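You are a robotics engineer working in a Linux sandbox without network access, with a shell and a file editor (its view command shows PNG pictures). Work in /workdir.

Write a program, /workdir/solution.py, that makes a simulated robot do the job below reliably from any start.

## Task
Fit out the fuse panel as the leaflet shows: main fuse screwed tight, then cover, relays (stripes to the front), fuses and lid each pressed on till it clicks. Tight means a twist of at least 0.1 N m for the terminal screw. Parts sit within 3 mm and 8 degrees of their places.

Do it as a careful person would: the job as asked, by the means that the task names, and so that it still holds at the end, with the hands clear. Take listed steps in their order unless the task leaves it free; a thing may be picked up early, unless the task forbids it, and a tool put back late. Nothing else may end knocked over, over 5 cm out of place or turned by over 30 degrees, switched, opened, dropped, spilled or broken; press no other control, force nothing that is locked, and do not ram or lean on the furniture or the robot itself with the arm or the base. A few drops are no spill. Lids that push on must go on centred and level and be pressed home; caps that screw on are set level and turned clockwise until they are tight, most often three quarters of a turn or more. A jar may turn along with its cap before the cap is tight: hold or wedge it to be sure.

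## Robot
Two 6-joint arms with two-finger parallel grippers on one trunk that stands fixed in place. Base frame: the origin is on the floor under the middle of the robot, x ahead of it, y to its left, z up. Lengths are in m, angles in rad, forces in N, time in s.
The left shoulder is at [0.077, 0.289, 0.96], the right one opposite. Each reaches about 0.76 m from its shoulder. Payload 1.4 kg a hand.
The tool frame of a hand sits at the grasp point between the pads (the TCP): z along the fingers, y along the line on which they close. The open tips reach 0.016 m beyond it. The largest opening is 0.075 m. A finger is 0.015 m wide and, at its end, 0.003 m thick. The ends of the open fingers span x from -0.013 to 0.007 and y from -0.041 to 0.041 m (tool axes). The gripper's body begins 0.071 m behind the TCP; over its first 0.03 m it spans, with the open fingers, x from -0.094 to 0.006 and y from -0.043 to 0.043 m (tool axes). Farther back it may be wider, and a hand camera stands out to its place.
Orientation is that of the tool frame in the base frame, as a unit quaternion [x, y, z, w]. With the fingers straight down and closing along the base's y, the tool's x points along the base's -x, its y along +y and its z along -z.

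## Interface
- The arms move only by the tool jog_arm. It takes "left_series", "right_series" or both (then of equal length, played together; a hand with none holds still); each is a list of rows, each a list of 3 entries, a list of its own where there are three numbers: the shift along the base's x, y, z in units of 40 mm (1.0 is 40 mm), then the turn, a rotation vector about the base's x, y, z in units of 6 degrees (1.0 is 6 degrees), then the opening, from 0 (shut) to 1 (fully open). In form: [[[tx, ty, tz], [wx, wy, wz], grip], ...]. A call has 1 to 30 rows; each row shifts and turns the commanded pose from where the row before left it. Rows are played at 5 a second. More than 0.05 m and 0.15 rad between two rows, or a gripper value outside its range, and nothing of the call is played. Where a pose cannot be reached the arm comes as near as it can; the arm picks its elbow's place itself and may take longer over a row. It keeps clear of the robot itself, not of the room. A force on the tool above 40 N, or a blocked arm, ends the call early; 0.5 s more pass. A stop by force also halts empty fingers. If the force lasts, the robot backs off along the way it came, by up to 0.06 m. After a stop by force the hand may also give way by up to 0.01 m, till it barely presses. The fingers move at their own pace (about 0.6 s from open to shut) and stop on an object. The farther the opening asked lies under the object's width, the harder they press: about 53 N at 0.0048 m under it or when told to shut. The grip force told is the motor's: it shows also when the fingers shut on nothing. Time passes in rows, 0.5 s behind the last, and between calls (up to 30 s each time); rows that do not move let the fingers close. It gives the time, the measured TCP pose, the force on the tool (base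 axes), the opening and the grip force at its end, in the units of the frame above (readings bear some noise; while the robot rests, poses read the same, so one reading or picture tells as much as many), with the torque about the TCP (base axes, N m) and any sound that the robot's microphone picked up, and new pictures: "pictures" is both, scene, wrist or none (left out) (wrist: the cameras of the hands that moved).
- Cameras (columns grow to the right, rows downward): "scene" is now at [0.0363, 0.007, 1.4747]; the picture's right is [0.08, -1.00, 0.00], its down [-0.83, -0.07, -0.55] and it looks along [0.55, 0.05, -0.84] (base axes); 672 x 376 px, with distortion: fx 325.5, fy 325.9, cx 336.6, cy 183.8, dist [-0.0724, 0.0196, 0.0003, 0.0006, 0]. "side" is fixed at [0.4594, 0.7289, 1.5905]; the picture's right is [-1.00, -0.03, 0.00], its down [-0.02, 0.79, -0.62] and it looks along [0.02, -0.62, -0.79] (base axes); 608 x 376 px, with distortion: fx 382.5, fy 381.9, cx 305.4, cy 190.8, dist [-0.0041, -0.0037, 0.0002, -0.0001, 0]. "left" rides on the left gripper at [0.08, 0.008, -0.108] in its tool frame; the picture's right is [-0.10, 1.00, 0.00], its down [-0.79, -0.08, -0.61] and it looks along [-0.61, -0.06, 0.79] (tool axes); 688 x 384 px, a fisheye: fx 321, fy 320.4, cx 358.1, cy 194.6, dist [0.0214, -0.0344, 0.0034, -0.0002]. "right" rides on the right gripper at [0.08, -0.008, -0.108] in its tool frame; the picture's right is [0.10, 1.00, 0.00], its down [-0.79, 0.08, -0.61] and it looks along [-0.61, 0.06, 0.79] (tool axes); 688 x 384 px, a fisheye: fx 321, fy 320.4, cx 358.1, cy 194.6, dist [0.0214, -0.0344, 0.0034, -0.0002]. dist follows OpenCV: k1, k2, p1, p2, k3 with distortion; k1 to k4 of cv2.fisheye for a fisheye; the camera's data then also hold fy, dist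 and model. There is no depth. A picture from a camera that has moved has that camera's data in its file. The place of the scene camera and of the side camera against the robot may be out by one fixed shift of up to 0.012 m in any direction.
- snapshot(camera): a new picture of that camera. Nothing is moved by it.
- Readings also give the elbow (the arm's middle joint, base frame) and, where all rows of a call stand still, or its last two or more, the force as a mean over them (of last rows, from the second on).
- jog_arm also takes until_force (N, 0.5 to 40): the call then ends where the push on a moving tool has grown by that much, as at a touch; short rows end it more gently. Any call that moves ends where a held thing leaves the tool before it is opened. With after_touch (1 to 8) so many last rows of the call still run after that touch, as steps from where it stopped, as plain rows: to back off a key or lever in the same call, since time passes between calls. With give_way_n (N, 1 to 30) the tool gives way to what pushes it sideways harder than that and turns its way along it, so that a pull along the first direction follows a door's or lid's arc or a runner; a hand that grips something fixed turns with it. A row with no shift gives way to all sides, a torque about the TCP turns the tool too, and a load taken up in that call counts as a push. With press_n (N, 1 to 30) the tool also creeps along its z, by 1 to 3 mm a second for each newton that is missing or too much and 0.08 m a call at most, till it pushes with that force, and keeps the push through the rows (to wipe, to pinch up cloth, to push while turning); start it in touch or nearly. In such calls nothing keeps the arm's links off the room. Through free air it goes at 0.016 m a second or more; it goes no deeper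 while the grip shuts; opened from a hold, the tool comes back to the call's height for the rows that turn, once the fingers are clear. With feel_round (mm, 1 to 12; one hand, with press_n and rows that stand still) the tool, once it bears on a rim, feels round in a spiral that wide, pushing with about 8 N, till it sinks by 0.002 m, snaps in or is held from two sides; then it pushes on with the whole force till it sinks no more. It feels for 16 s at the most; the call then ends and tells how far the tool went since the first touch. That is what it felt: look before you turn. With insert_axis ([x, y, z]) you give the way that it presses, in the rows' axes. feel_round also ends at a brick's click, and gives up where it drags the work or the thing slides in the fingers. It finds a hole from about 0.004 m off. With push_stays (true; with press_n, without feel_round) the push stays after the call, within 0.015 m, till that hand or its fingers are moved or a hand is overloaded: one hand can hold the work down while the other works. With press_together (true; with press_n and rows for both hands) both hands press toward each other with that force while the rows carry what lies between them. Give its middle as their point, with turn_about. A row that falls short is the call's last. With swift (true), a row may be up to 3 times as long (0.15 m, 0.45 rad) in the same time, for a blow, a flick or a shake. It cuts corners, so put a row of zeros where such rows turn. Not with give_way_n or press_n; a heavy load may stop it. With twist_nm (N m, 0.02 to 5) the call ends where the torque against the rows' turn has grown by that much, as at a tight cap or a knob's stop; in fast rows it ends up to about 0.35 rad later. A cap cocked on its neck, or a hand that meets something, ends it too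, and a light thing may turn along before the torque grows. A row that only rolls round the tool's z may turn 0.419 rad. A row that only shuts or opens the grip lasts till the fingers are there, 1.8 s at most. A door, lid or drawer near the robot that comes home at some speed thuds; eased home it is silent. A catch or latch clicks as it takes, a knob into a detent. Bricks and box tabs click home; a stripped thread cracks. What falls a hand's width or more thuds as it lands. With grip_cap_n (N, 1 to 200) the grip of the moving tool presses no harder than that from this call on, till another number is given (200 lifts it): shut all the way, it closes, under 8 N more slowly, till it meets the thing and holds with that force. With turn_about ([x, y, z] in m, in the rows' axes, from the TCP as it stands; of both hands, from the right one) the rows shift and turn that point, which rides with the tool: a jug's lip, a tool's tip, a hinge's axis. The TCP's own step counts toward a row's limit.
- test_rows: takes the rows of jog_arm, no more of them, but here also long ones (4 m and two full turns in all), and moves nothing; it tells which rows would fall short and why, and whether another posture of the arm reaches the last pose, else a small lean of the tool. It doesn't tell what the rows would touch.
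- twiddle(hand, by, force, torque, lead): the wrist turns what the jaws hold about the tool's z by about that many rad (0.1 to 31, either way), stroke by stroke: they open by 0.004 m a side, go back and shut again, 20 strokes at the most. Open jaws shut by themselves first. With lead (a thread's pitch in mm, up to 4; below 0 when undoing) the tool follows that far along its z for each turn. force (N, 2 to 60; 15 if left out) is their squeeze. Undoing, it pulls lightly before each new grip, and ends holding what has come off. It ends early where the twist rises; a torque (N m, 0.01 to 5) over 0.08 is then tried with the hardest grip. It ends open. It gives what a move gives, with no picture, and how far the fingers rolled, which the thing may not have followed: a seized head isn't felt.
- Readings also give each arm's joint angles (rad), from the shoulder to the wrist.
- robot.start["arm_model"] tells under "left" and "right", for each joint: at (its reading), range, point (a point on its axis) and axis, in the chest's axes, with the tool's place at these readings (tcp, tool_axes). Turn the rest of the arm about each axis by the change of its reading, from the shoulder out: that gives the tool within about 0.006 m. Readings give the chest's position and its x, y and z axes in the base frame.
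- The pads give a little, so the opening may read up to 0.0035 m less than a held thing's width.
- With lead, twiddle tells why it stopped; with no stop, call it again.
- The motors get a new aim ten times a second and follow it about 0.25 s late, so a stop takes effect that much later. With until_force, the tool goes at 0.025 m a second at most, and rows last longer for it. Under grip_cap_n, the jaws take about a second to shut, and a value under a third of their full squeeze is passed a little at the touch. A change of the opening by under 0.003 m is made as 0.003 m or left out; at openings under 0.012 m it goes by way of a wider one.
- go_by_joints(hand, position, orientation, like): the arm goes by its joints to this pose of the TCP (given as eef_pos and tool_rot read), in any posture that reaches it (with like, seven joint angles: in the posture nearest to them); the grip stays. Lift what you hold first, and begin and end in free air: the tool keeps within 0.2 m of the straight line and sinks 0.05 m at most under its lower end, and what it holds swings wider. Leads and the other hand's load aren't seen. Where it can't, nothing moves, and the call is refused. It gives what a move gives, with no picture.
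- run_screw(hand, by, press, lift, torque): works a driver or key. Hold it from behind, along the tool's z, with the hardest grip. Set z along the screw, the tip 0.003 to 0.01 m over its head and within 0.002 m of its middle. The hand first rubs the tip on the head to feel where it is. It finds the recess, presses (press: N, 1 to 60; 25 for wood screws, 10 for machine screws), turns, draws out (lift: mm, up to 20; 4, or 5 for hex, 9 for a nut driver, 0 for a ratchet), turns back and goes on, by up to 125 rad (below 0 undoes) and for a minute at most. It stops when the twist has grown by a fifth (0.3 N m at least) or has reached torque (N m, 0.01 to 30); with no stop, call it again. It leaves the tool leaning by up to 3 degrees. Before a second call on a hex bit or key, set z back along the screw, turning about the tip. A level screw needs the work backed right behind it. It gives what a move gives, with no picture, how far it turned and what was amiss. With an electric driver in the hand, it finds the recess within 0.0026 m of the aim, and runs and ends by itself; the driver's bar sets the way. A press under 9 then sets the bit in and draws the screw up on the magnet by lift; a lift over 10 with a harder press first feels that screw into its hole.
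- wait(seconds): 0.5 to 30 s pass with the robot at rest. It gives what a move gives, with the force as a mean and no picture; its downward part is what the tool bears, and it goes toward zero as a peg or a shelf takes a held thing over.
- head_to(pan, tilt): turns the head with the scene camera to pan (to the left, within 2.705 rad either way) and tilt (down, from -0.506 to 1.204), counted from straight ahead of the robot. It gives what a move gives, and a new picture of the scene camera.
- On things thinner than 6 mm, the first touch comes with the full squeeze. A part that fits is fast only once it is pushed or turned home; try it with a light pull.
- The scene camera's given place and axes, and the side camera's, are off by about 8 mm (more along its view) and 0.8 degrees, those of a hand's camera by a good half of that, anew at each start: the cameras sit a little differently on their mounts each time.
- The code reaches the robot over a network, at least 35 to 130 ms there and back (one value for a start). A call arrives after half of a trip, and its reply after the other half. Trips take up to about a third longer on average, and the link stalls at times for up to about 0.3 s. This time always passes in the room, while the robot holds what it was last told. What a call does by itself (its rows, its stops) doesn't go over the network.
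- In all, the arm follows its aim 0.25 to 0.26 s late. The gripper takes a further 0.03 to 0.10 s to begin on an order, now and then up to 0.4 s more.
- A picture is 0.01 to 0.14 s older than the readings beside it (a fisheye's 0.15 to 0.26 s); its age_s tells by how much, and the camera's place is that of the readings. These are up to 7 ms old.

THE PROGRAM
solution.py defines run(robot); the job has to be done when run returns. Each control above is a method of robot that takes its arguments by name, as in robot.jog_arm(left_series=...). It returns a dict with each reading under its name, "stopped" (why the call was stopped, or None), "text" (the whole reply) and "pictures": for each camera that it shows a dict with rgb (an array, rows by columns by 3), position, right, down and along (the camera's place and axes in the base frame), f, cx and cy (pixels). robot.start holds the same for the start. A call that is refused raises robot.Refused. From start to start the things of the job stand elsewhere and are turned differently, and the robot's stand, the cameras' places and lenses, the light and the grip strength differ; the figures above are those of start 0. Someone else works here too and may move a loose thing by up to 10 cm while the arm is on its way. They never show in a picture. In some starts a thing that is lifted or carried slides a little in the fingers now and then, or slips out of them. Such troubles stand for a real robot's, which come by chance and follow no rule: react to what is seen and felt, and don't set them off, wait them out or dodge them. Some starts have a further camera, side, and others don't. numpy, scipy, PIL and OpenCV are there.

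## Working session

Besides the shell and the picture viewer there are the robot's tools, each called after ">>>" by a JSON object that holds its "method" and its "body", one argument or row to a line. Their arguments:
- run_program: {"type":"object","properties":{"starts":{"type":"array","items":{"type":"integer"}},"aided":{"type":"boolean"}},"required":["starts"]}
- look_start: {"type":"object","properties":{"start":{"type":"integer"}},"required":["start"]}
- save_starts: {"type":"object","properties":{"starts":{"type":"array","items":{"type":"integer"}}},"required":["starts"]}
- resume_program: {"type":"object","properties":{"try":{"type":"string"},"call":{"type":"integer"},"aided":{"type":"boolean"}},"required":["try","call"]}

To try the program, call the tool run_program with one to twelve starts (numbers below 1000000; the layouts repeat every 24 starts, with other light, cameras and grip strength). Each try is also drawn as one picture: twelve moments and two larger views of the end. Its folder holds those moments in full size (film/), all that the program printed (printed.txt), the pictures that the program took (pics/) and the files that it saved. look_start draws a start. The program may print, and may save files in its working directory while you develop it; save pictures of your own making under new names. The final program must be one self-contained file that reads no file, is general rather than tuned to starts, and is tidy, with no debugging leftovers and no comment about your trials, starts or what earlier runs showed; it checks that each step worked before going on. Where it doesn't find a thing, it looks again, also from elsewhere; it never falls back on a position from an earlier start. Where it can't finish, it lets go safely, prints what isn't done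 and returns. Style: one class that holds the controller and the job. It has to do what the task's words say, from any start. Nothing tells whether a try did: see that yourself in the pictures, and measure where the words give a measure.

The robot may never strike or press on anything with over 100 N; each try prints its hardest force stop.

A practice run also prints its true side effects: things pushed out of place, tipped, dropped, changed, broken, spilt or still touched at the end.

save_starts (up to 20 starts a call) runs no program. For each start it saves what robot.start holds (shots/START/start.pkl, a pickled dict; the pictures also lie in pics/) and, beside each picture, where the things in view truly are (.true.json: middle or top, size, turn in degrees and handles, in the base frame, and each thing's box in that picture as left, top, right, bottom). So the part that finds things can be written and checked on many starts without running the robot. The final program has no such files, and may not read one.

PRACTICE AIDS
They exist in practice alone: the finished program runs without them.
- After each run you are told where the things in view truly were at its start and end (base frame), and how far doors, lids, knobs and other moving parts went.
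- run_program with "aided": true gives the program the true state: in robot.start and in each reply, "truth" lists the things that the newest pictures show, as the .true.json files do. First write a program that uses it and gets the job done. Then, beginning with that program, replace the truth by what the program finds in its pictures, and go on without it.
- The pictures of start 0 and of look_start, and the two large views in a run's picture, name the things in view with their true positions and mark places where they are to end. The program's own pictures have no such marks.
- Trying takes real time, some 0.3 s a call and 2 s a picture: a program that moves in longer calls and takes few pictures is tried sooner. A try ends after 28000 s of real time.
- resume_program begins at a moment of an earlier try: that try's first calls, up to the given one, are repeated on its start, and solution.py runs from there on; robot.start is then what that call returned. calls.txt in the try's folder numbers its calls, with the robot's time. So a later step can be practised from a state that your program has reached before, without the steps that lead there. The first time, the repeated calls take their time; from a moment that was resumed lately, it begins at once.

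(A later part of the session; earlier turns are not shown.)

```bash
cd /workdir; cat dev/job.py | sed -n 380,705p
```

```text
            self.move(hand, raised(self.pose(on) @ at, -5 * MM) @ inverse(thing.at), 4 * MM, until_force=7)
            self.height(hand, self.pose(on) @ at)
            self.trim(hand, 1)
            thing.found = False
        else:
            if thing.name == "driver":
                forward = at @ flat(yaw=heading_of(inverse(thing.at)))
                self.line_up(hand, on, forward @ flat(-0.05) @ inverse(forward) @ at, (0.048,))
                self.feel_tip(hand, on, forward @ flat(-14 * MM, 0, 32.7 * MM) @ inverse(forward) @ at)
            place = self.enter(hand, on, at)
            heights = np.linspace(kind(thing.name).entry - 5 * MM, -MM, 5)
            self.play(hand, [self.holding(hand, raised(place, height)) for height in heights], until_force=12)
            if self.height(hand, place) > 5 * MM:
                raise Trouble(f"the {thing.name} sticks in the {on}")
        self.release(hand, on, self.pose(on) @ at)

    def fetch(self, name, seats):
        """Takes the thing so that it can go on one of the panel's seats, and tells on which."""
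        thing = self.things[name]
        if thing.on in SIDE:
            return thing.on, max(seats, key=lambda seat: self.reachable(thing.on, self.pose("panel") @ seat @ inverse(thing.at)))
        seats = [self.pose("panel") @ seat for seat in seats]
        if thing.lost:
            raise Trouble(f"the {name} is lost")
        for _ in range(6):
            if not self.things[self.root(name)].found:
                self.overlook(self.root(name))
            plan = self.plan(name, self.pose(name), seats)
            if plan and self.pick(name, plan):
                return plan.hand, inverse(self.pose("panel")) @ plan.seat
            if plan is None:
                plan = self.plan_stopover(name, seats)
                if plan is None:
                    break
                at = inverse(self.pose(plan.holder)) @ plan.seat
                if self.pick(name, plan):
                    self.set_down(plan.hand, plan.holder, at)
        raise Trouble(f"no grasp takes the {name} to its place")

    def press(self, hand, aim, point, limit):
        """Pushes down with a point of the tool, harder and harder, until a click is heard or the force is at its limit."""
        for force in range(14, 90, 7):
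            stopped = self.clicked or self.play(hand, [pushing(hand, aim, point, (0, 0, -f)) for f in (force - 4, force)], 1)
            self.force(hand, f"press {force}")
            if stopped or self.clicked or self.now[f"{hand}_contact_force"][2] > limit:
                break
        self.play(hand, [aim])

    def press_with_tips(self, hand, name):
        """Presses on the top of a thing with shut fingers until it clicks."""
        tool, top = self.tool(hand), self.pose(name) @ flat(z=kind(name).top)
        top = flat(*top[:3, 3]) @ pinch(0, 0, heading_of(tool), np.arccos(-tool[2, 2]))
        self.grip[hand] = 0.0
        self.move(hand, raised(top, 0.014), trim=1, still=3, look=True)
        self.locate(self.wrist_view(hand), "panel", [name])
        self.move(hand, raised(top, 2 * MM), 4 * MM)
        self.press(hand, self.as_read(hand, top), CORNER, 35)
        self.move(hand, raised(top, 0.025), 0.01, trim=0)

    def click_in(self, name, seats):
        hand, seat = self.fetch(name, seats)
        size, self.clicked = kind(name), False
        place = self.enter(hand, "panel", seat)
        self.play(hand, [self.holding(hand, raised(place, height), 4) for height in np.linspace(size.entry - 5 * MM, 0, 4)])
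        self.press(hand, self.holding(hand, place), self.things[name].at[:3, 3], 27)
        if not self.clicked and self.seen_off(hand, "panel", seat)[2] > size.entry - 1.4 * MM:
            raise Trouble(f"the {name} is not in its place")
        self.release(hand, "panel", place)
        if not self.clicked:
            self.press_with_tips(hand, name)
        if not self.clicked:
            raise Trouble(f"the {name} did not click")
        self.things[name].fast = True

    # ------------------------------------------------------------ the main fuse and its screws
    def lay_main_fuse(self):
        hand, seat = self.fetch("main fuse", both_ways(0, -113, 14.3))
        self.release(hand, "panel", self.enter(hand, "panel", seat), look=True)
        view = self.sight(hand, "panel")
        self.fit_part(view, "main fuse", spread(np.array([2, 2, 1.5]), np.array([3, 3, 3])))

    def start_screw(self, name, post):
        hand, seat = self.fetch(name, [raised(post, THREAD) @ flat(yaw=yaw * DEG) for yaw in range(0, 360, 15)])
        place = self.enter(hand, "panel", seat)
        self.play(hand, [self.holding(hand, raised(place, height * MM)) for height in (1, -1)])
        boxes, at = self.obstacles(), self.things[name].at
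        turned = list(itertools.takewhile(
            lambda pose: self.reachable(hand, pose @ inverse(at)) > 0.05 and self.clearance(hand, [pose @ inverse(at)], 0.016, boxes) > 0,
            (place @ flat(yaw=-yaw * DEG) for yaw in range(8, 57, 8))))
        self.note("start turn", len(turned) * 8)
        self.play(hand, [self.holding(hand, raised(pose, -1.5 * MM)) for pose in turned], 1)
        self.height(hand, place)
        self.release(hand, "panel", place, look=True)
        self.sight(hand, "panel")
        self.seen_rise(hand, post)

    def stroke_room(self, hand, at, post):
        """The lowest and highest yaw of the driver, held as at says, that the arm reaches over a post."""
        axis, boxes = self.pose("panel") @ raised(post, HEAD), self.obstacles(["driver"])
        away = axis[:3, 3] - arm_base(hand)
        middle = np.arctan2(away[1], away[0]) - heading_of(axis @ inverse(at))

        def free(yaw):
            tool = axis @ flat(yaw=yaw) @ inverse(at)
            return self.reachable(hand, raised(tool, 0.005)) > 0.07 and self.clearance(hand, [tool], 0.034, boxes) > 0

        return [middle + sign * 4 * DEG * len(list(itertools.takewhile(free, middle + sign * np.arange(4, 65, 4) * DEG))) for sign in (-1, 1)]

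    def fetch_driver(self):
        driver = self.things["driver"]
        for _ in range(4):
            if driver.on in SIDE:
                return driver.on
            if driver.lost:
                break
            if not self.things["stand"].found:
                self.overlook("stand")
            pose, options = self.pose("driver"), []
            for option in self.grasps("driver", pose, range(30, 71, 5)):
                if self.clearance(option.hand, [pose @ option.grasp], option.opening, self.obstacles(["driver"])) > 0:
                    sweep = min(np.ptp(self.stroke_room(option.hand, inverse(option.grasp), post)) for post in POSTS)
                    options.append((4 * min(sweep, 104 * DEG) + min(sweep, 120 * DEG) / 2 + min(option.margin, 0.4) / 2 - option.tilt, option))
            if options:
                self.pick("driver", max(options, key=lambda option: option[0])[1])
        raise Trouble("no grasp takes the screwdriver")

    def twist(self, hand):
        """The torque with which the screw resists the driver."""
        force = self.now.get(f"{hand}_mean force", self.now[f"{hand}_contact_force"])
        return self.now[f"{hand}_ft_torque"][2] + np.cross(self.tool(hand)[:3, 3] - self.pose("driver")[:3, 3], force)[2]

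    def seen_rise(self, hand, post):
        """How far a screw stands up from the copper tab on its post, by how much of the tab it hides; None if none shows."""
        view, tab = self.wrist_view(hand), self.pose("panel") @ post
        spots = np.mgrid[-7:7.1:0.5, -7.5:7.6:0.5, :1].reshape(3, -1).T * MM
        pixels = project(view, carry(tab, spots))
        solids = solids_of(self.assembly("panel", ["screw 0", "screw 1"]), self.pose("panel"), 0.1 * MM)
        shown = in_picture(view, pixels) & ~hidden(view.pose[:3, 3], carry(tab, spots), solids)
        if shown.sum() < 300:
            return None
        red, _, blue = ((sample(view.rgb, pixels[None, shown])[0] + 4) / table_colour(view)).T
        copper = np.clip((red - blue) / (red + blue), -0.1, 0.25)
        slope = carry(inverse(tab), view.pose[:3, 3]) - spots[shown]
        slope, spots = slope[:, :2] / slope[:, 2:], spots[shown, :2] / MM

        def covers(low, high, radius):
            height = np.clip(-(spots * slope).sum(1) / (slope ** 2).sum(1), low, high)
            return np.clip(radius - np.linalg.norm(spots + height[:, None] * slope, axis=1) + 0.5, 0, 1)

        # Blur and shade make the screw look somewhat taller and its travel shorter than they are.
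        rises = np.arange(-1, 10, 0.2)
        fits = [np.corrcoef(-copper, np.max([covers(rise + 2, rise + 4, 5.2), covers(rise, rise + 2, 4), covers(0, rise, 2.7)], 0))[0, 1]
                for rise in rises]
        self.note("rise", rises[np.argmax(fits)], max(fits), self.screw_truth())
        return (rises[np.argmax(fits)] - 1.1) / 0.78 * MM if max(fits) > 0.75 else None

    def feel_tip(self, hand, root, spot):
        """Sets the driver's tip on a level spot of root: the camera tells in what direction the tip lies, the touch how far off."""
        place, pose = self.pose(root) @ spot, self.pose("driver")
        over = [self.holding(hand, raised(pose, max(place[2, 3] + 7 * MM - pose[2, 3], 0))), self.holding(hand, raised(place, 7 * MM))]
        down = [self.holding(hand, raised(place, height * MM), force) for height, force in ((4, 0), (1, 0), (-1, 2), (-2, 4))]
        self.play(hand, over + down, look=True)
        view = self.sight(hand, root, learn=False)
        pose, before = self.pose("driver"), self.things["driver"].at
        ray = pose[:3, 3] - view.pose[:3, 3]
        self.attach("driver", hand, frame(ray / ray[2] * (place[2, 3] - pose[2, 3])) @ pose)
        fit = self.fit_part(view, "driver", spread(np.array([2, 1, 0.1]), np.array([0.7, 4, 0.7]), turn((0, 0, heading_of(self.tool(hand))))), WIDE)
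        self.attach("driver", hand, fit.pose if fit.match > 0.4 else pose)
        self.note("FELT", (self.things["driver"].at - before)[:3, 3] / MM, "dz", (place[2, 3] - pose[2, 3]) / MM, "tcp", inverse(self.things["driver"].at)[:3, 3] / MM,
                  "tilt", np.arccos(-self.things["driver"].at[2, 2]) / DEG, "F", np.array(self.now[f"{hand}_contact_force"]))
        self.play(hand, over[::-1])

    def stray(self, hand):
        """By how much the held thing truly lies off the place where the hand's aim should have put it."""
        thing = self.held(hand)
        self.sight(hand, "panel", learn=False)
        self.check_hold(hand)
        return gap(true_tool(hand, self.aim[hand], self.errors[hand]) @ thing.at, self.pose(thing.name))

    def tighten(self, name, post):
        """Runs a screw down in quarter turns: the leaning hand swings round it, lifts the tip and swings back."""
        hand, driver = self.fetch_driver(), self.things["driver"]
        low, high = self.stroke_room(hand, driver.at, post)
        last, middle, first = yaws = (low + high) / 2 + np.array([-0.5, 0, 0.5]) * STROKE
        rise = (inverse(post) @ self.things[name].at)[2, 3]
        self.note("strokes", (high - low) / DEG, "from", heading_of(flat(yaw=first) @ inverse(self.things["driver"].at)) / DEG)

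        def tip(yaw, height, force=0.0):
            stray = np.array([np.interp(yaw, yaws, column) for column in strays.T])
            spot = self.pose("panel") @ raised(post, rise + HEAD + height * MM) @ flat(yaw=yaw)
            return self.holding(hand, self.local[hand] @ nudged(spot, -stray), force)

        def back(yaw):
            return [tip(y, 4.5) for y in (yaw, *eased(yaw, first, 7))] + [tip(first, 3), tip(first, 1.5)]

        self.line_up(hand, "panel", raised(post, rise + HEAD) @ flat(yaw=first), (0.018, 0.008))
        self.trim(hand, 0.5)
        strays = np.tile(self.stray(hand), (3, 1))
        fuse_top, felt, rises = flat(0, -113 * MM, 24.8 * MM, first), np.zeros(3), []
        for k in (1, 0):
            self.play(hand, [tip(yaw, 5) for yaw in eased(yaws[k + 1], yaws[k], 6)], look=True)
            with contextlib.suppress(Trouble):
                strays[:k + 1] = self.stray(hand)
        idle = [self.twist(hand)]
        self.play(hand, back(last), look=True, swift=True)
        while len(rises) < 12 or rises[-12] - rise > 0.8 * MM:
            stroke = len(rises)
            if stroke == self.strokes:
                break
            rises.append(rise)
            for attempt in range(3):
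                error = self.stray(hand) - strays[2]
                self.note("hover", stroke, error[:3] / MM, "tilt", np.arccos(-self.things["driver"].at[2, 2]) / DEG, self.screw_truth())
                strays[2] += 0.6 * error
                if np.linalg.norm(driver.at[:3, 3] - felt) > 2 * MM or len(rises) % 9 == attempt == 0:
                    self.feel_tip(hand, "panel", fuse_top)
                    felt = driver.at[:3, 3]
                elif np.linalg.norm(error[:2]) < 2 * MM and abs(error[2]) < 2.5 * MM:
                    break
                self.play(hand, back(first - 15 * DEG)[::3], look=True, swift=True)
            seen = self.seen_rise(hand, post)
            rise = rise if seen is None else np.clip(0.7 * rise + 0.3 * seen, 0, THREAD + MM)
            path = np.linspace(first - 2 * DEG, last, 17)[1:] if rise < 1.1 * MM else eased(first - 2 * DEG, last, 9)
            turning = [tip(first - 1 * DEG, -1), tip(first - 2 * DEG, -2.5, 3)] + [tip(yaw, -2.5, 7.5) for yaw in path]
            stopped = self.play(hand, turning, swift=True, twist_nm=0.15)
            self.check_grip(hand)
            yaw = middle + wrap(yaw_of(inverse(self.pose("panel")) @ self.pose("driver")) - middle) if stopped else last
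            self.note("turned", (first - yaw) / DEG, "twist", self.twist(hand), self.height(hand, self.pose("panel") @ raised(post, HEAD + rise)) / MM)
            for _ in range(14 if stopped else 0):
                if self.twist(hand) - np.median(idle) < TIGHT and yaw > last - 4 * DEG:
                    yaw -= 2.5 * DEG
                    self.play(hand, [tip(yaw, -2.5, 8)], 2)
                    self.note("twist", self.twist(hand), self.height(hand, self.pose("panel") @ raised(post, HEAD)), self.screw_truth())
            twist, rise = self.twist(hand) - np.median(idle), max(rise - 0.23 * MM, 0)
            idle.append(self.twist(hand))
            yaw += (2.5 + 4 * max(twist, 0)) * DEG
            if twist >= TIGHT and rise < 1.5 * MM:
                self.play(hand, [tip(yaw, height) for height in (-2.5, -2.5, 1, 6, 12, 18)])
                self.note("lifted", self.screw_truth())
                self.things[name].at = post
                return
            self.things[name].at = raised(post, rise)
            self.play(hand, [tip(yaw, -1)] * (2 if twist > 0.1 else 0) + back(yaw), look=True, swift=True)
        raise Trouble(f"the {name} does not get tight")

    # ------------------------------------------------------------ the job
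    def get_ready(self):
        self.survey()
        for hand in SIDE:
            self.find_mount(hand)

    def put_driver_back(self):
        driver = self.things["driver"]
        if driver.on != "stand":
            hand = self.fetch_driver()
            self.set_down(hand, "stand", flat(0, 0, 6 * MM, yaw_of(driver.home[1])))

    def next_of(self, word, colour):
        return next(name for name, thing in self.things.items()
                    if name.startswith(word + " ") and name[-1].isdigit() and colour_of(thing.model) == colour and not thing.fast)

    def click_next(self, word, colour, seats):
        self.click_in(self.next_of(word, colour), seats)

    def steps(self):
        yield "finding the parts", self.get_ready
        yield "laying the main fuse", self.lay_main_fuse
        for k in (0, 1):
            yield f"starting screw {k}", partial(self.start_screw, f"screw {k}", POSTS[k])
        for k in (0, 1, 0):
            yield f"tightening screw {k}", partial(self.tighten, f"screw {k}", POSTS[k])
        yield "putting the screwdriver back", self.put_driver_back
        yield "the cover", partial(self.click_in, "cover", both_ways(0, -113, 0))
        for colour, x, y in RELAY_PLACES:
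            yield f"a {colour} relay", partial(self.click_next, "relay", colour, both_ways(x, y, 0)[:1])
        for colour, x, y in FUSE_PLACES:
            yield f"a {colour} fuse", partial(self.click_next, "fuse", colour, both_ways(x, y, 0))
        yield "the lid", partial(self.click_in, "lid", both_ways(0, 0, -8.4))

    def recover(self, afresh):
        """Lifts the hands into free air and looks the table over again. Afresh, a held thing is put back first."""
        for hand in SIDE:
            tool, thing = self.tool(hand), self.held(hand)
            if tool[2, 3] < TABLE + 0.12:
                self.move(hand, raised(tool, 0.035), 8 * MM, trim=1)
            if thing:
                self.check_grip(hand)
                if afresh or thing.home[0] and not self.things[thing.home[0]].found:
                    self.survey()
                if afresh:
                    self.set_down(hand, *thing.home)
        if not any(map(self.held, SIDE)):
            self.survey()

    def attempt(self, label, step):
        for count in range(5):
            try:
                if count:
                    self.recover(count == 2)
                step()
                return True
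            except (Trouble, self.robot.Refused) as trouble:
                print(f"{label}: {trouble}")
                self.note("TROUBLE", label, trouble)
        return False

    def let_go(self, hand):
        """Puts what the hand holds back where it came from, or else on a free spot of the table."""
        thing = self.held(hand)
        spots = (pose for poses in self.free_spots(thing.name) for pose in poses if self.reachable(hand, pose @ inverse(thing.at)) > 0.05)
        for place in [thing.home] + [(None, pose) for pose in itertools.islice(spots, 2)]:
            with contextlib.suppress(Trouble, self.robot.Refused):
                if self.held(hand):
                    self.move(hand, raised(self.tool(hand), 0.03), 8 * MM, trim=1)
                    self.set_down(hand, *place)

    def run(self):
        steps = list(self.steps())
        while steps and self.attempt(*steps[0]):
            del steps[0]
        for hand in filter(self.held, SIDE):
            self.let_go(hand)
        for hand in SIDE:
            with contextlib.suppress(Trouble, self.robot.Refused):
                self.park(hand)
        print("Not done: " + ", ".join(label for label, _ in steps) if steps else "The fuse panel is fitted out.")
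```

```bash
cd /workdir; cat dev/ctl.py dev/models.py
```

```text
from models import *

CAMERA_MOUNT = {"right": frame((0.0800, -0.0077, -0.1070), turn((-0.534, -0.484, 1.4157))),
                "left": frame((0.0800, 0.0078, -0.1060), turn((-0.496, -0.547, 1.6020)))}
JITTER = spread(0.8, 0.17)
FUSE_RACK = (("orange", "green", "orange", "yellow"), ("yellow", "blue", "green", "red"))
RELAY_RACK = (("white", "blue"), ("white", "brown"))


class Trouble(Exception):
    pass


class Base:
    def __init__(self, robot):
        self.robot = robot
        self.now = robot.start
        self.grip = {hand: 1.0 for hand in SIDE}
        self.aim = {hand: self.reading(hand) for hand in SIDE}
        self.sag = {hand: np.zeros(6) for hand in SIDE}
        self.errors = {hand: ARM_GUESS.copy() for hand in SIDE}
        self.doubt = {hand: np.diag(ARM_DOUBT ** 2) for hand in SIDE}
        self.local = {hand: np.eye(4) for hand in SIDE}
        self.mount = dict(CAMERA_MOUNT)
        self.clicked = False
        self.learnt = set()
        self.things = {}
        self.add("panel", panel_model(), at=flat(z=PLATE))
        for name, part in (("fuse rack", rack_model(159.3)), ("relay rack", rack_model(119.6)), ("tray", tray_model()),
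                           ("cover", cover_model()), ("lid", lid_model()), ("stand", stand_model()),
                           ("leaflet", leaflet_model())):
            self.add(name, part, at=flat(z=TABLE))
        self.add("driver", driver_model(), "stand", flat(0, 0, 6.5 * MM))
        self.add("main fuse", main_fuse_model(), "tray", flat(0, 0, 20 * MM))
        for k, x in enumerate((22, -22)):
            self.add(f"screw {k}", screw_model(), "tray", flat(x * MM, -58 * MM, 23.5 * MM))
        for r, row in enumerate(FUSE_RACK):
            for c, colour in enumerate(row):
                self.add(f"fuse {r}{c}", fuse_model(colour), "fuse rack", flat(0.024 - 0.048 * r, 0.054 - 0.036 * c, 0.026))
        for r, row in enumerate(RELAY_RACK):
            for c, colour in enumerate(row):
                self.add(f"relay {r}{c}", relay_model(colour), "relay rack", flat(0.026 - 0.052 * r, 0.03 - 0.06 * c, 0.026, c * (2 * r - 1) * np.pi / 2))

    def note(self, *words):
        pass

    # ------------------------------------------------------------ what is where
    def add(self, name, part, on=None, at=None):
        self.things[name] = SimpleNamespace(name=name, model=part, on=on, at=at, surveyed=None, found=False, fast=False, lost=False, home=None)

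    def pose(self, name):
        if name is None or name in SIDE:
            return np.eye(4) if name is None else self.tool(name)
        return self.pose(self.things[name].on) @ self.things[name].at

    def root(self, name):
        on = self.things[name].on
        return name if on is None or on in SIDE else self.root(on)

    def attach(self, name, on, pose=None):
        thing = self.things[name]
        thing.on, thing.at = on, inverse(self.pose(on)) @ (self.pose(name) if pose is None else pose)

    def assembly(self, name, without=()):
        return joined((np.eye(4), self.things[name].model), *[(thing.at, self.assembly(thing.name, without))
                      for thing in self.things.values() if thing.on == name and thing.name not in without])

    def held(self, hand):
        return next((thing for thing in self.things.values() if thing.on == hand), None)

    def obstacles(self, without=()):
        return [(self.pose(name) @ inner, corners) for name, thing in self.things.items()
                if thing.on not in SIDE and name not in without for inner, corners in thing.model.bulk]

    # ------------------------------------------------------------ the arms
    def reading(self, hand):
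        return frame(self.now[f"{hand}_eef_pos"], Rotation.from_quat(self.now[f"{hand}_tool_rot"]).as_matrix())

    def opening(self, hand):
        return self.now[f"{hand}_opening"]

    def tool(self, hand):
        return self.local[hand] @ true_tool(hand, self.reading(hand), self.errors[hand])

    def as_read(self, hand, goal, rounds=3):
        """What the arm reads when its tool is truly at goal."""
        goal = read = inverse(self.local[hand]) @ goal
        for _ in range(rounds):
            read = nudged(read, gap(true_tool(hand, read, self.errors[hand]), goal))
        return read

    def play(self, hand, poses, still=0, look=False, **options):
        """Takes the hand's aim through poses (as read), one a row where a row can go that far."""
        path, pace = [self.aim[hand]], 3 if options.get("swift") else 1
        for pose in poses:
            path += straight(path[-1], pose, 0.048 * pace, 0.145 * pace)
        steps = [gap(a, b) for a, b in zip(path, path[1:])] + [np.zeros(6)] * max(still, look)
        rows = [[(step[:3] / 0.04).tolist(), (step[3:] / (6 * DEG)).tolist(), self.grip[hand]] for step in steps]
        self.aim[hand] = path[-1]
        while rows:
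            batch, rows = rows[:30], rows[30:]
            pictures = {"pictures": "wrist"} if look and not rows else {}
            self.now = self.robot.jog_arm(**{f"{hand}_series": batch}, **options, **pictures)
            self.clicked |= "snap" in self.now["text"] or "click" in self.now["text"]
            if self.now["stopped"]:
                self.aim[hand] = nudged(self.reading(hand), self.sag[hand])
                self.check_grip(hand)
                break
        return self.now["stopped"]

    def trim(self, hand, share):
        """Takes up a share of the gap that sag and friction leave between the aim and the arm."""
        change = share * gap(self.aim[hand], self.reading(hand))
        self.aim[hand], self.sag[hand] = nudged(self.aim[hand], change), self.sag[hand] + change

    def set_opening(self, hand, opening):
        self.grip[hand] = float(opening / FULL_OPENING)
        self.play(hand, [], 1)

    def move(self, hand, goal, step=0.02, trim=0.6, **options):
        self.trim(hand, trim)
        return self.play(hand, straight(self.aim[hand], self.as_read(hand, goal), step), **options)

    def miss(self, hand, goal, point=(0, 0, 0.016)):
        return gap(self.tool(hand) @ frame(point), goal @ frame(point))

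    def clearance(self, hand, tools, opening, boxes, load=None):
        points, room = hand_points(opening)
        if load is not None:
            extra = carry(load.at, box_points(load.model))
            points, room = np.vstack([points, extra]), np.r_[room, np.zeros(len(extra))]
        return min((distances(carry(tool, points), boxes) - room).min() for tool in tools)

    def travel(self, hand, goal, look=False):
        """Goes to goal over the top of whatever is in the way."""
        self.trim(hand, 0.7)
        start, end, boxes = self.aim[hand], self.as_read(hand, goal), self.obstacles()
        best = None
        for lift in (0, 0.015, 0.03, 0.05, 0.075, 0.1, 0.13):
            height = min(start[2, 3], end[2, 3]) + lift
            up, down = (raised(pose, max(height - pose[2, 3], 0)) for pose in (start, end))
            across = swept(hand, up, down)
            truly = [true_tool(hand, pose, self.errors[hand]) for pose in across]
            tools = [pose for a, b in zip(truly, truly[1:]) for pose in straight(a, b, 0.012)] or truly
            room = self.clearance(hand, tools, max(self.opening(hand), self.grip[hand] * FULL_OPENING), boxes, self.held(hand))
            if best is None or room > best[0]:
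                best = room, (straight(start, up) if height > start[2, 3] else []) + across + (straight(down, end) if height > end[2, 3] else [])
            if room > 0.02:
                break
        self.note("travel room", best[0] / MM, "lift", lift)
        if best[0] < -3 * MM or joint_margin(hand, end) < -0.15:
            raise Trouble(f"the {hand} arm has no free way to its goal")
        path = [start]
        for pose in best[1]:
            path += straight(path[-1], arm_chain(hand, within_limits(hand, pose))[0], 0.045, 0.14)
        if self.play(hand, path[1:], look=look):
            if self.held(hand):
                self.play(hand, [], 3)
            raise Trouble(f"the {hand} arm was stopped on its way: {self.now['stopped']}")

    def park(self, hand):
        goal = leaning((0.25, -0.47 * SIDE[hand], 0.97))
        if np.linalg.norm(gap(self.tool(hand), goal)[:3]) > 0.05:
            self.travel(hand, goal)

    # ------------------------------------------------------------ seeing
    def wrist_view(self, hand):
        if hand not in (self.now.get("pictures") or ()):
            self.play(hand, [], look=True)
        view = make_view(self.now["pictures"][hand])
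        view.hand, view.read, view.opening = hand, self.reading(hand), self.opening(hand)
        self.aim_view(view, self.tool(hand))
        hulls = hand_hulls(view.opening)
        view.shade = np.zeros(view.rgb.shape[:2], np.float32)
        for hull in hulls:
            self.shade(view, carry(self.tool(hand), hull))
        return view

    def aim_view(self, view, tool):
        view.pose = tool @ self.mount[view.hand]
        view.blockers = [hull_solid(carry(tool, hull), 0.8 * MM) for hull in hand_hulls(view.opening)]

    def shade(self, view, points):
        middles = (points[:, None] + points[None]).reshape(-1, 3) / 2
        cv2.fillConvexPoly(view.shade, cv2.convexHull(np.round(project(view, middles)).astype(np.int32)), 1.0)

    def find_mount(self, hand):
        """Finds where the hand's camera truly sits, from the outline of the fingers in its pictures."""
        tool, doubt, found = np.eye(4), spread(6, 0.5), 0
        for opening in (0.075, 0.04, 0.02, 0.06, 0.03):
            self.grip[hand] = opening / FULL_OPENING
            self.play(hand, [], 2, look=True)
            view = self.wrist_view(hand)
            view.pose, view.blockers = CAMERA_MOUNT[hand], []
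            shifts = [(0, 0, 0)] if found else [(0, 0, 0), *(np.vstack([np.eye(3), -np.eye(3)]) * 7 * MM)]
            fits = [fit_edges(view, finger_model(view.opening), tool, doubt, start=frame(shift) @ tool,
                              reaches=(4, 3, 2, 2) if found else (14, 10, 7, 5, 3, 2, 2)) for shift in shifts]
            fit = max(fits, key=lambda fit: fit.match)
            self.note("mount", hand, fit.match, gap(np.eye(4), fit.pose) / MM)
            if fit.match > 0.65:
                tool, doubt, found = fit.pose, np.linalg.inv(np.linalg.inv(doubt) + fit.information), found + 1
            if found == 2:
                self.mount[hand] = inverse(tool) @ CAMERA_MOUNT[hand]
                return
        raise Trouble(f"the {hand} camera does not show the fingers")

    def survey(self):
        """Finds roughly, with the scene camera, the things that stand on the table."""
        for hand in SIDE:
            self.park(hand)
        self.now = self.robot.head_to(pan=0.0, tilt=0.95)
        view = make_view(self.now["pictures"]["scene"])
        view.shade = np.zeros(view.rgb.shape[:2], np.float32)
        for name in ("panel", "leaflet", "stand", "fuse rack", "relay rack", "tray", "cover", "lid"):
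            thing, part = self.things[name], self.assembly(name)
            if thing.on is None and (thing.surveyed is None or name not in ("panel", "leaflet")):
                yaws = np.arange(-30, 31, 2) if name in ("panel", "leaflet") else np.arange(-90, 90, 6)
                around, span = flat(0.58, 0, thing.at[2, 3]), np.array([0.33, 0.56])
                if thing.surveyed is not None:
                    around, span, yaws = thing.at, 0.14, yaw_of(thing.at) / DEG + np.arange(-48, 49, 6)
                pose, score = search(view, part, around, span, yaws * DEG, 3 * MM)
                self.note("survey", name, pose[:2, 3], yaw_of(pose) / DEG, score)
                if thing.surveyed is None or np.linalg.norm(gap(thing.surveyed, pose)[:2]) > 0.008:
                    thing.at, thing.surveyed, thing.found = pose, pose, False
            for inner, corners in part.bulk:
                self.shade(view, carry(self.pose(name) @ inner, np.array(np.meshgrid(*corners.T)).reshape(3, -1).T))

    def blockers(self, without):
        return [planes for name, thing in self.things.items() if name not in without and self.root(name) not in without
                and name not in ("leaflet",) for planes in solids_of(thing.model, self.pose(name), -0.5 * MM)]

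    def locate(self, view, name, without=(), span=0.02, learn=True, within=np.inf):
        """Fits a thing that stands on the table to a hand's picture, and learns from it how the arm errs."""
        hand, thing, part = view.hand, self.things[name], self.assembly(name, without)
        errors, before = self.errors[hand], self.local[hand]
        self.local[hand] = np.eye(4)
        tool = true_tool(hand, view.read, errors)
        self.aim_view(view, tool)
        slopes = np.array([gap(tool, true_tool(hand, view.read, errors + 1e-6 * row)) / 1e-6 for row in np.eye(len(errors))]).T
        blockers = self.blockers([name]) + [planes for other in without for planes in solids_of(self.things[other].model, self.pose(other), -1 * MM)]

        def starts():
            yield thing.at, NARROW
            yield thing.at, WIDE
            yaws = yaw_of(thing.at) + (np.arange(-6, 7, 2) if name == "panel" else np.arange(-45, 46, 5)) * DEG
            for height in (0, -0.012, 0.012) if name == "panel" else (0,):
                found = search(view, self.assembly(name), raised(thing.at, height), span, yaws, 2 * MM)[0]
                yield found, WIDE
            for x, y in ((5, 0), (-5, 0), (0, 5), (0, -5)) if name != "panel" else ():
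                yield flat(x * MM, y * MM) @ found, NARROW

        best = None
        for start, reaches in starts():
            prior = thing.at if name == "panel" else start
            over = lever(tool[:3, 3], prior[:3, 3])
            doubt = over @ (slopes @ self.doubt[hand] @ slopes.T + JITTER) @ over.T
            if name != "panel":
                doubt += spread(np.array([6, 6, 0.2]), np.array([0.1, 0.1, 4]))
            fit = fit_edges(view, part, prior, doubt, blockers, start, reaches)
            if best is None or fit.count * fit.match > best[0].count * best[0].match:
                best = fit, prior, over, doubt
            if fit.match > (0.62 if span < 0.04 else 0.75) and fit.count > 60:
                break
        fit, prior, over, doubt = best
        self.note("locate", name, fit.match, fit.count, gap(thing.at, fit.pose)[:3] / MM, gap(thing.at, fit.pose)[3:] / DEG)
        self.shown(view, part, fit.pose, blockers)
        shift = np.linalg.norm(carry(fit.pose @ inverse(thing.at), tool[:3, 3]) - tool[:3, 3])
        self.note("   shift", shift / MM)
        if fit.match < (0.52 if name == "panel" and shift > 5 * MM else 0.44) or fit.count < 30 or shift > within:
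            self.local[hand] = before
            self.aim_view(view, self.tool(hand))
            return False
        gain = learn * self.doubt[hand] @ (over @ slopes).T @ np.linalg.inv(doubt)
        self.errors[hand] = errors - gain @ gap(prior, fit.pose)
        self.doubt[hand] = self.doubt[hand] - gain @ (doubt - np.linalg.inv(np.linalg.inv(doubt) + fit.information)) @ gain.T
        seen = true_tool(hand, view.read, self.errors[hand]) @ inverse(tool) @ fit.pose
        if name != "panel":
            thing.at = flat(seen[0, 3], seen[1, 3], thing.at[2, 3], yaw_of(seen))
        self.local[hand] = thing.at @ inverse(seen)
        self.aim_view(view, self.tool(hand))
        return True

    def shown(self, view, part, pose, blockers=()):
        pass

    def reachable(self, hand, goal):
        return joint_margin(hand, self.as_read(hand, goal, 1))

    def learn_arm(self, hand):
        """Looks at the panel from a few sides."""
        panel, side, learnt = self.pose("panel"), SIDE[hand], 0
        for x, y, z, heading, tilt in ((-30, 20, 140, 10, 10), (-10, 40, 90, 45, 25), (-10, 60, 70, -25, 30), (0, 20, 60, 20, 45),
                                       (-60, 0, 170, 0, 15), (-40, 80, 110, 30, 20), (-20, 0, 100, 0, 30)):
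            place = carry(panel, np.array([x, -side * y, z]) * MM)
            goal = next((pose for pose in (leaning(place, side * heading * DEG, (tilt + more) * DEG) for more in range(0, 40, 5))
                         if self.reachable(hand, pose) > 0.1), None)
            if goal is None:
                continue
            self.travel(hand, goal, look=True)
            learnt += self.locate(self.wrist_view(hand), "panel", span=0.05 if learnt < 2 else 0.02)
            if learnt == 4:
                self.learnt.add(hand)
                self.things["panel"].found = True
                return
        raise Trouble(f"the {hand} camera does not find the panel")
from core import *


# ---------------------------------------------------------------- the things of the job (sizes in mm)
PLATE = TABLE + 30 * MM


def panel_model():
    marks = [patch_marks(box((x + dx - 4.1, x + dx + 4.1), (y - 0.9, y + 0.9), 0))
             for y in (112, 81, 50, 19) for x in (24, -24) for dx in (8.2, -8.2)]
    marks += [patch_marks(box((x + dx - a, x + dx + a), (y + dy - b, y + dy + b), 0))
              for y in (-24, -70) for x in (24, -24)
              for dx, dy, a, b in ((7.9, 0, 0.9, 3.3), (-8, 0, 3.3, 0.9), (0, 8.4, 3.3, 0.9), (0, -8.4, 3.3, 0.9))]
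    posts = [box(x, (-123.8, -102.1), (0, 14.3)) for x in ((15.9, 36.8), (-36.8, -15.9))]
    rims = [box(sorted(side * np.array(x)), y, (14.4, 17)) for side in (1, -1) for x, y in
            (((15.9, 36.8), (-123.8, -121.4)), ((15.9, 36.8), (-104.5, -102.1)), ((34.4, 36.8), (-123.8, -102.1)))]
    spots = painted("grey", box(100, (-98, 132), 0), (4, 9, 1), 2) + painted("dark", box(115, 279, (-9, -9)), (2, 9, 1))
    spots += painted("dark", box(90, 279, (-9, -9)), (4, 2, 1))
    spots += [spot for post in posts for spot in painted("yellow", post, (2, 2, 2), 0.5, 4 * MM)]
    return model([box(117.4, 281.2, (-28.1, -8.4)), *posts], marks + [patch_marks(box(104, 268, 0), -1)],
                 [box(104, 268, (-8.4, 0)), *rims], spots)


def rack_model(length):
    top = box(99.5, length - 10, (12, 25.6))
    return model([box(109.8, length, (2.3, 12)), top],
                 spots=painted("wood", top, (2, 6, 1), 1, 2 * MM) + painted("wood", top, (5, 2, 1), 1, 2 * MM))


def fuse_model(colour):
    return model([box(27.2, 7.6, (0.2, 18.4)), box(28.8, 8.7, (18.4, 21.3))], plain=[box(24.4, 1, (-12.5, 0))],
                 spots=painted(colour, box(27.2, 7.6, (1, 21.8)), (3, 2, 2), 0.5))


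def relay_model(colour):
    body = box(27.5, 27.5, (1.3, 25.5))
    return model([body], [patch_marks(box((-11.8, -7.4), 23.2, (26, 26)))], [box(22, 18, (-11, 1.3))],
                 painted(colour, box((-6, 13), 26, (26, 26)), (3, 3, 1)))


def main_fuse_model():
    body = box(27.8, 18.6, (-3.8, 10.5))
    return model([body, box((13.9, 34), 16.2, (0, 1)), box((-34, -13.9), 16.2, (0, 1))],
                 [ring_marks(x, 0, 1, 3.3, 0) for x in (25.5, -25.5)], spots=painted("purple", body, (4, 3, 2), 2))


def tray_model():
    board = box(91.5, (-82, 29), (2.3, 12))
    rests = [box(x, 28, (12, 20)) for x in ((16.4, 24), (-24, -16.4))]
    return model([board, box(80, (-72.4, -44.3), (12, 18)), *rests],
                 spots=painted("wood", board, (2, 6, 1), 1, 2 * MM) + painted("wood", board, (5, 2, 1), 1, 2 * MM))


def screw_model():
    return model(plain=[box(9, 9, (0, 4.5)), box(5, 5, (-11.5, 0))])


def cover_model():
    body = box(81, 28.8, (0, 29.3))
    return model([body], spots=painted("red", body, (6, 3, 2)))


def lid_model():
    handle = box(12.3, 69.4, (46.3, 63.9))
    spots = painted("slate", box(12.3, 69.4, (60, 60)), (2, 6, 1), 2) + painted("tint", box(0, 110, (60, 60)), (1, 2, 1))
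    spots += painted("tint", box(90, 240, (46, 46)), (4, 6, 1)) + painted("table", box(170, 330, (25, 25)), (2, 5, 1))
    return model([handle], [box_marks(box(111, 275, (0, 46.3)))], spots=spots, shell=[box(111, 275, (0, 46.3))])


def stand_model():
    return model([box(47.8, 47.8, (0, 38.7))], spots=painted("dark", box(36, 36, (5, 36)), (3, 3, 2)))


def driver_model():
    handle = round_marks(((43, 23), (45.5, 26.5), (48, 26.5), (51.3, 23.4), (55, 23.9), (59, 26.7), (63.8, 30.1), (68.6, 31.2),
                          (74.4, 31.8), (86.5, 32.2), (89, 30.7), (91.8, 24.6), (94.5, 12)), 2.7)
    shaft = round_marks(((1.5, 3.4), (4, 5.9), (40, 5.9)), 2)
    seams = [np.c_[ring[:, :3], ring[:, 9:], np.tile((0, 0, -1), (len(ring), 1))] for ring in (handle[29, ::2], shaft[9, ::5])]
    cores = [box(24, 24, (63, 91)), box(30, 13, (66, 89)), box(13, 30, (66, 89)), box(18, 18, (43, 63)), box(4.1, 4.1, (4, 43))]
    return model(marks=seams, plain=cores, shell=[box(32, 32, (43, 95)), box(2, 2, (0, 4))],
                 contour=np.vstack([*handle, *shaft])[:, :9], spots=painted("red", box(16, 16, (92, 92)), (3, 3, 1), 2))


def leaflet_model():
    sheet = joined((frame(rotation=turn((0, 22 * DEG, 0))), model(plain=[box((0, 60), 440, (0, 340))])))
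    sheet.spots = painted("white", box((5, 5), 410, 0), (1, 12, 1)) + painted("table", box((-12, -12), 410, 0), (1, 12, 1))
    sheet.spots += painted("white", box((20, 70), 415, 0), (3, 2, 1), 0.5) + painted("table", box((0, 50), 480, 0), (3, 2, 1), 0.5)
    return sheet
```

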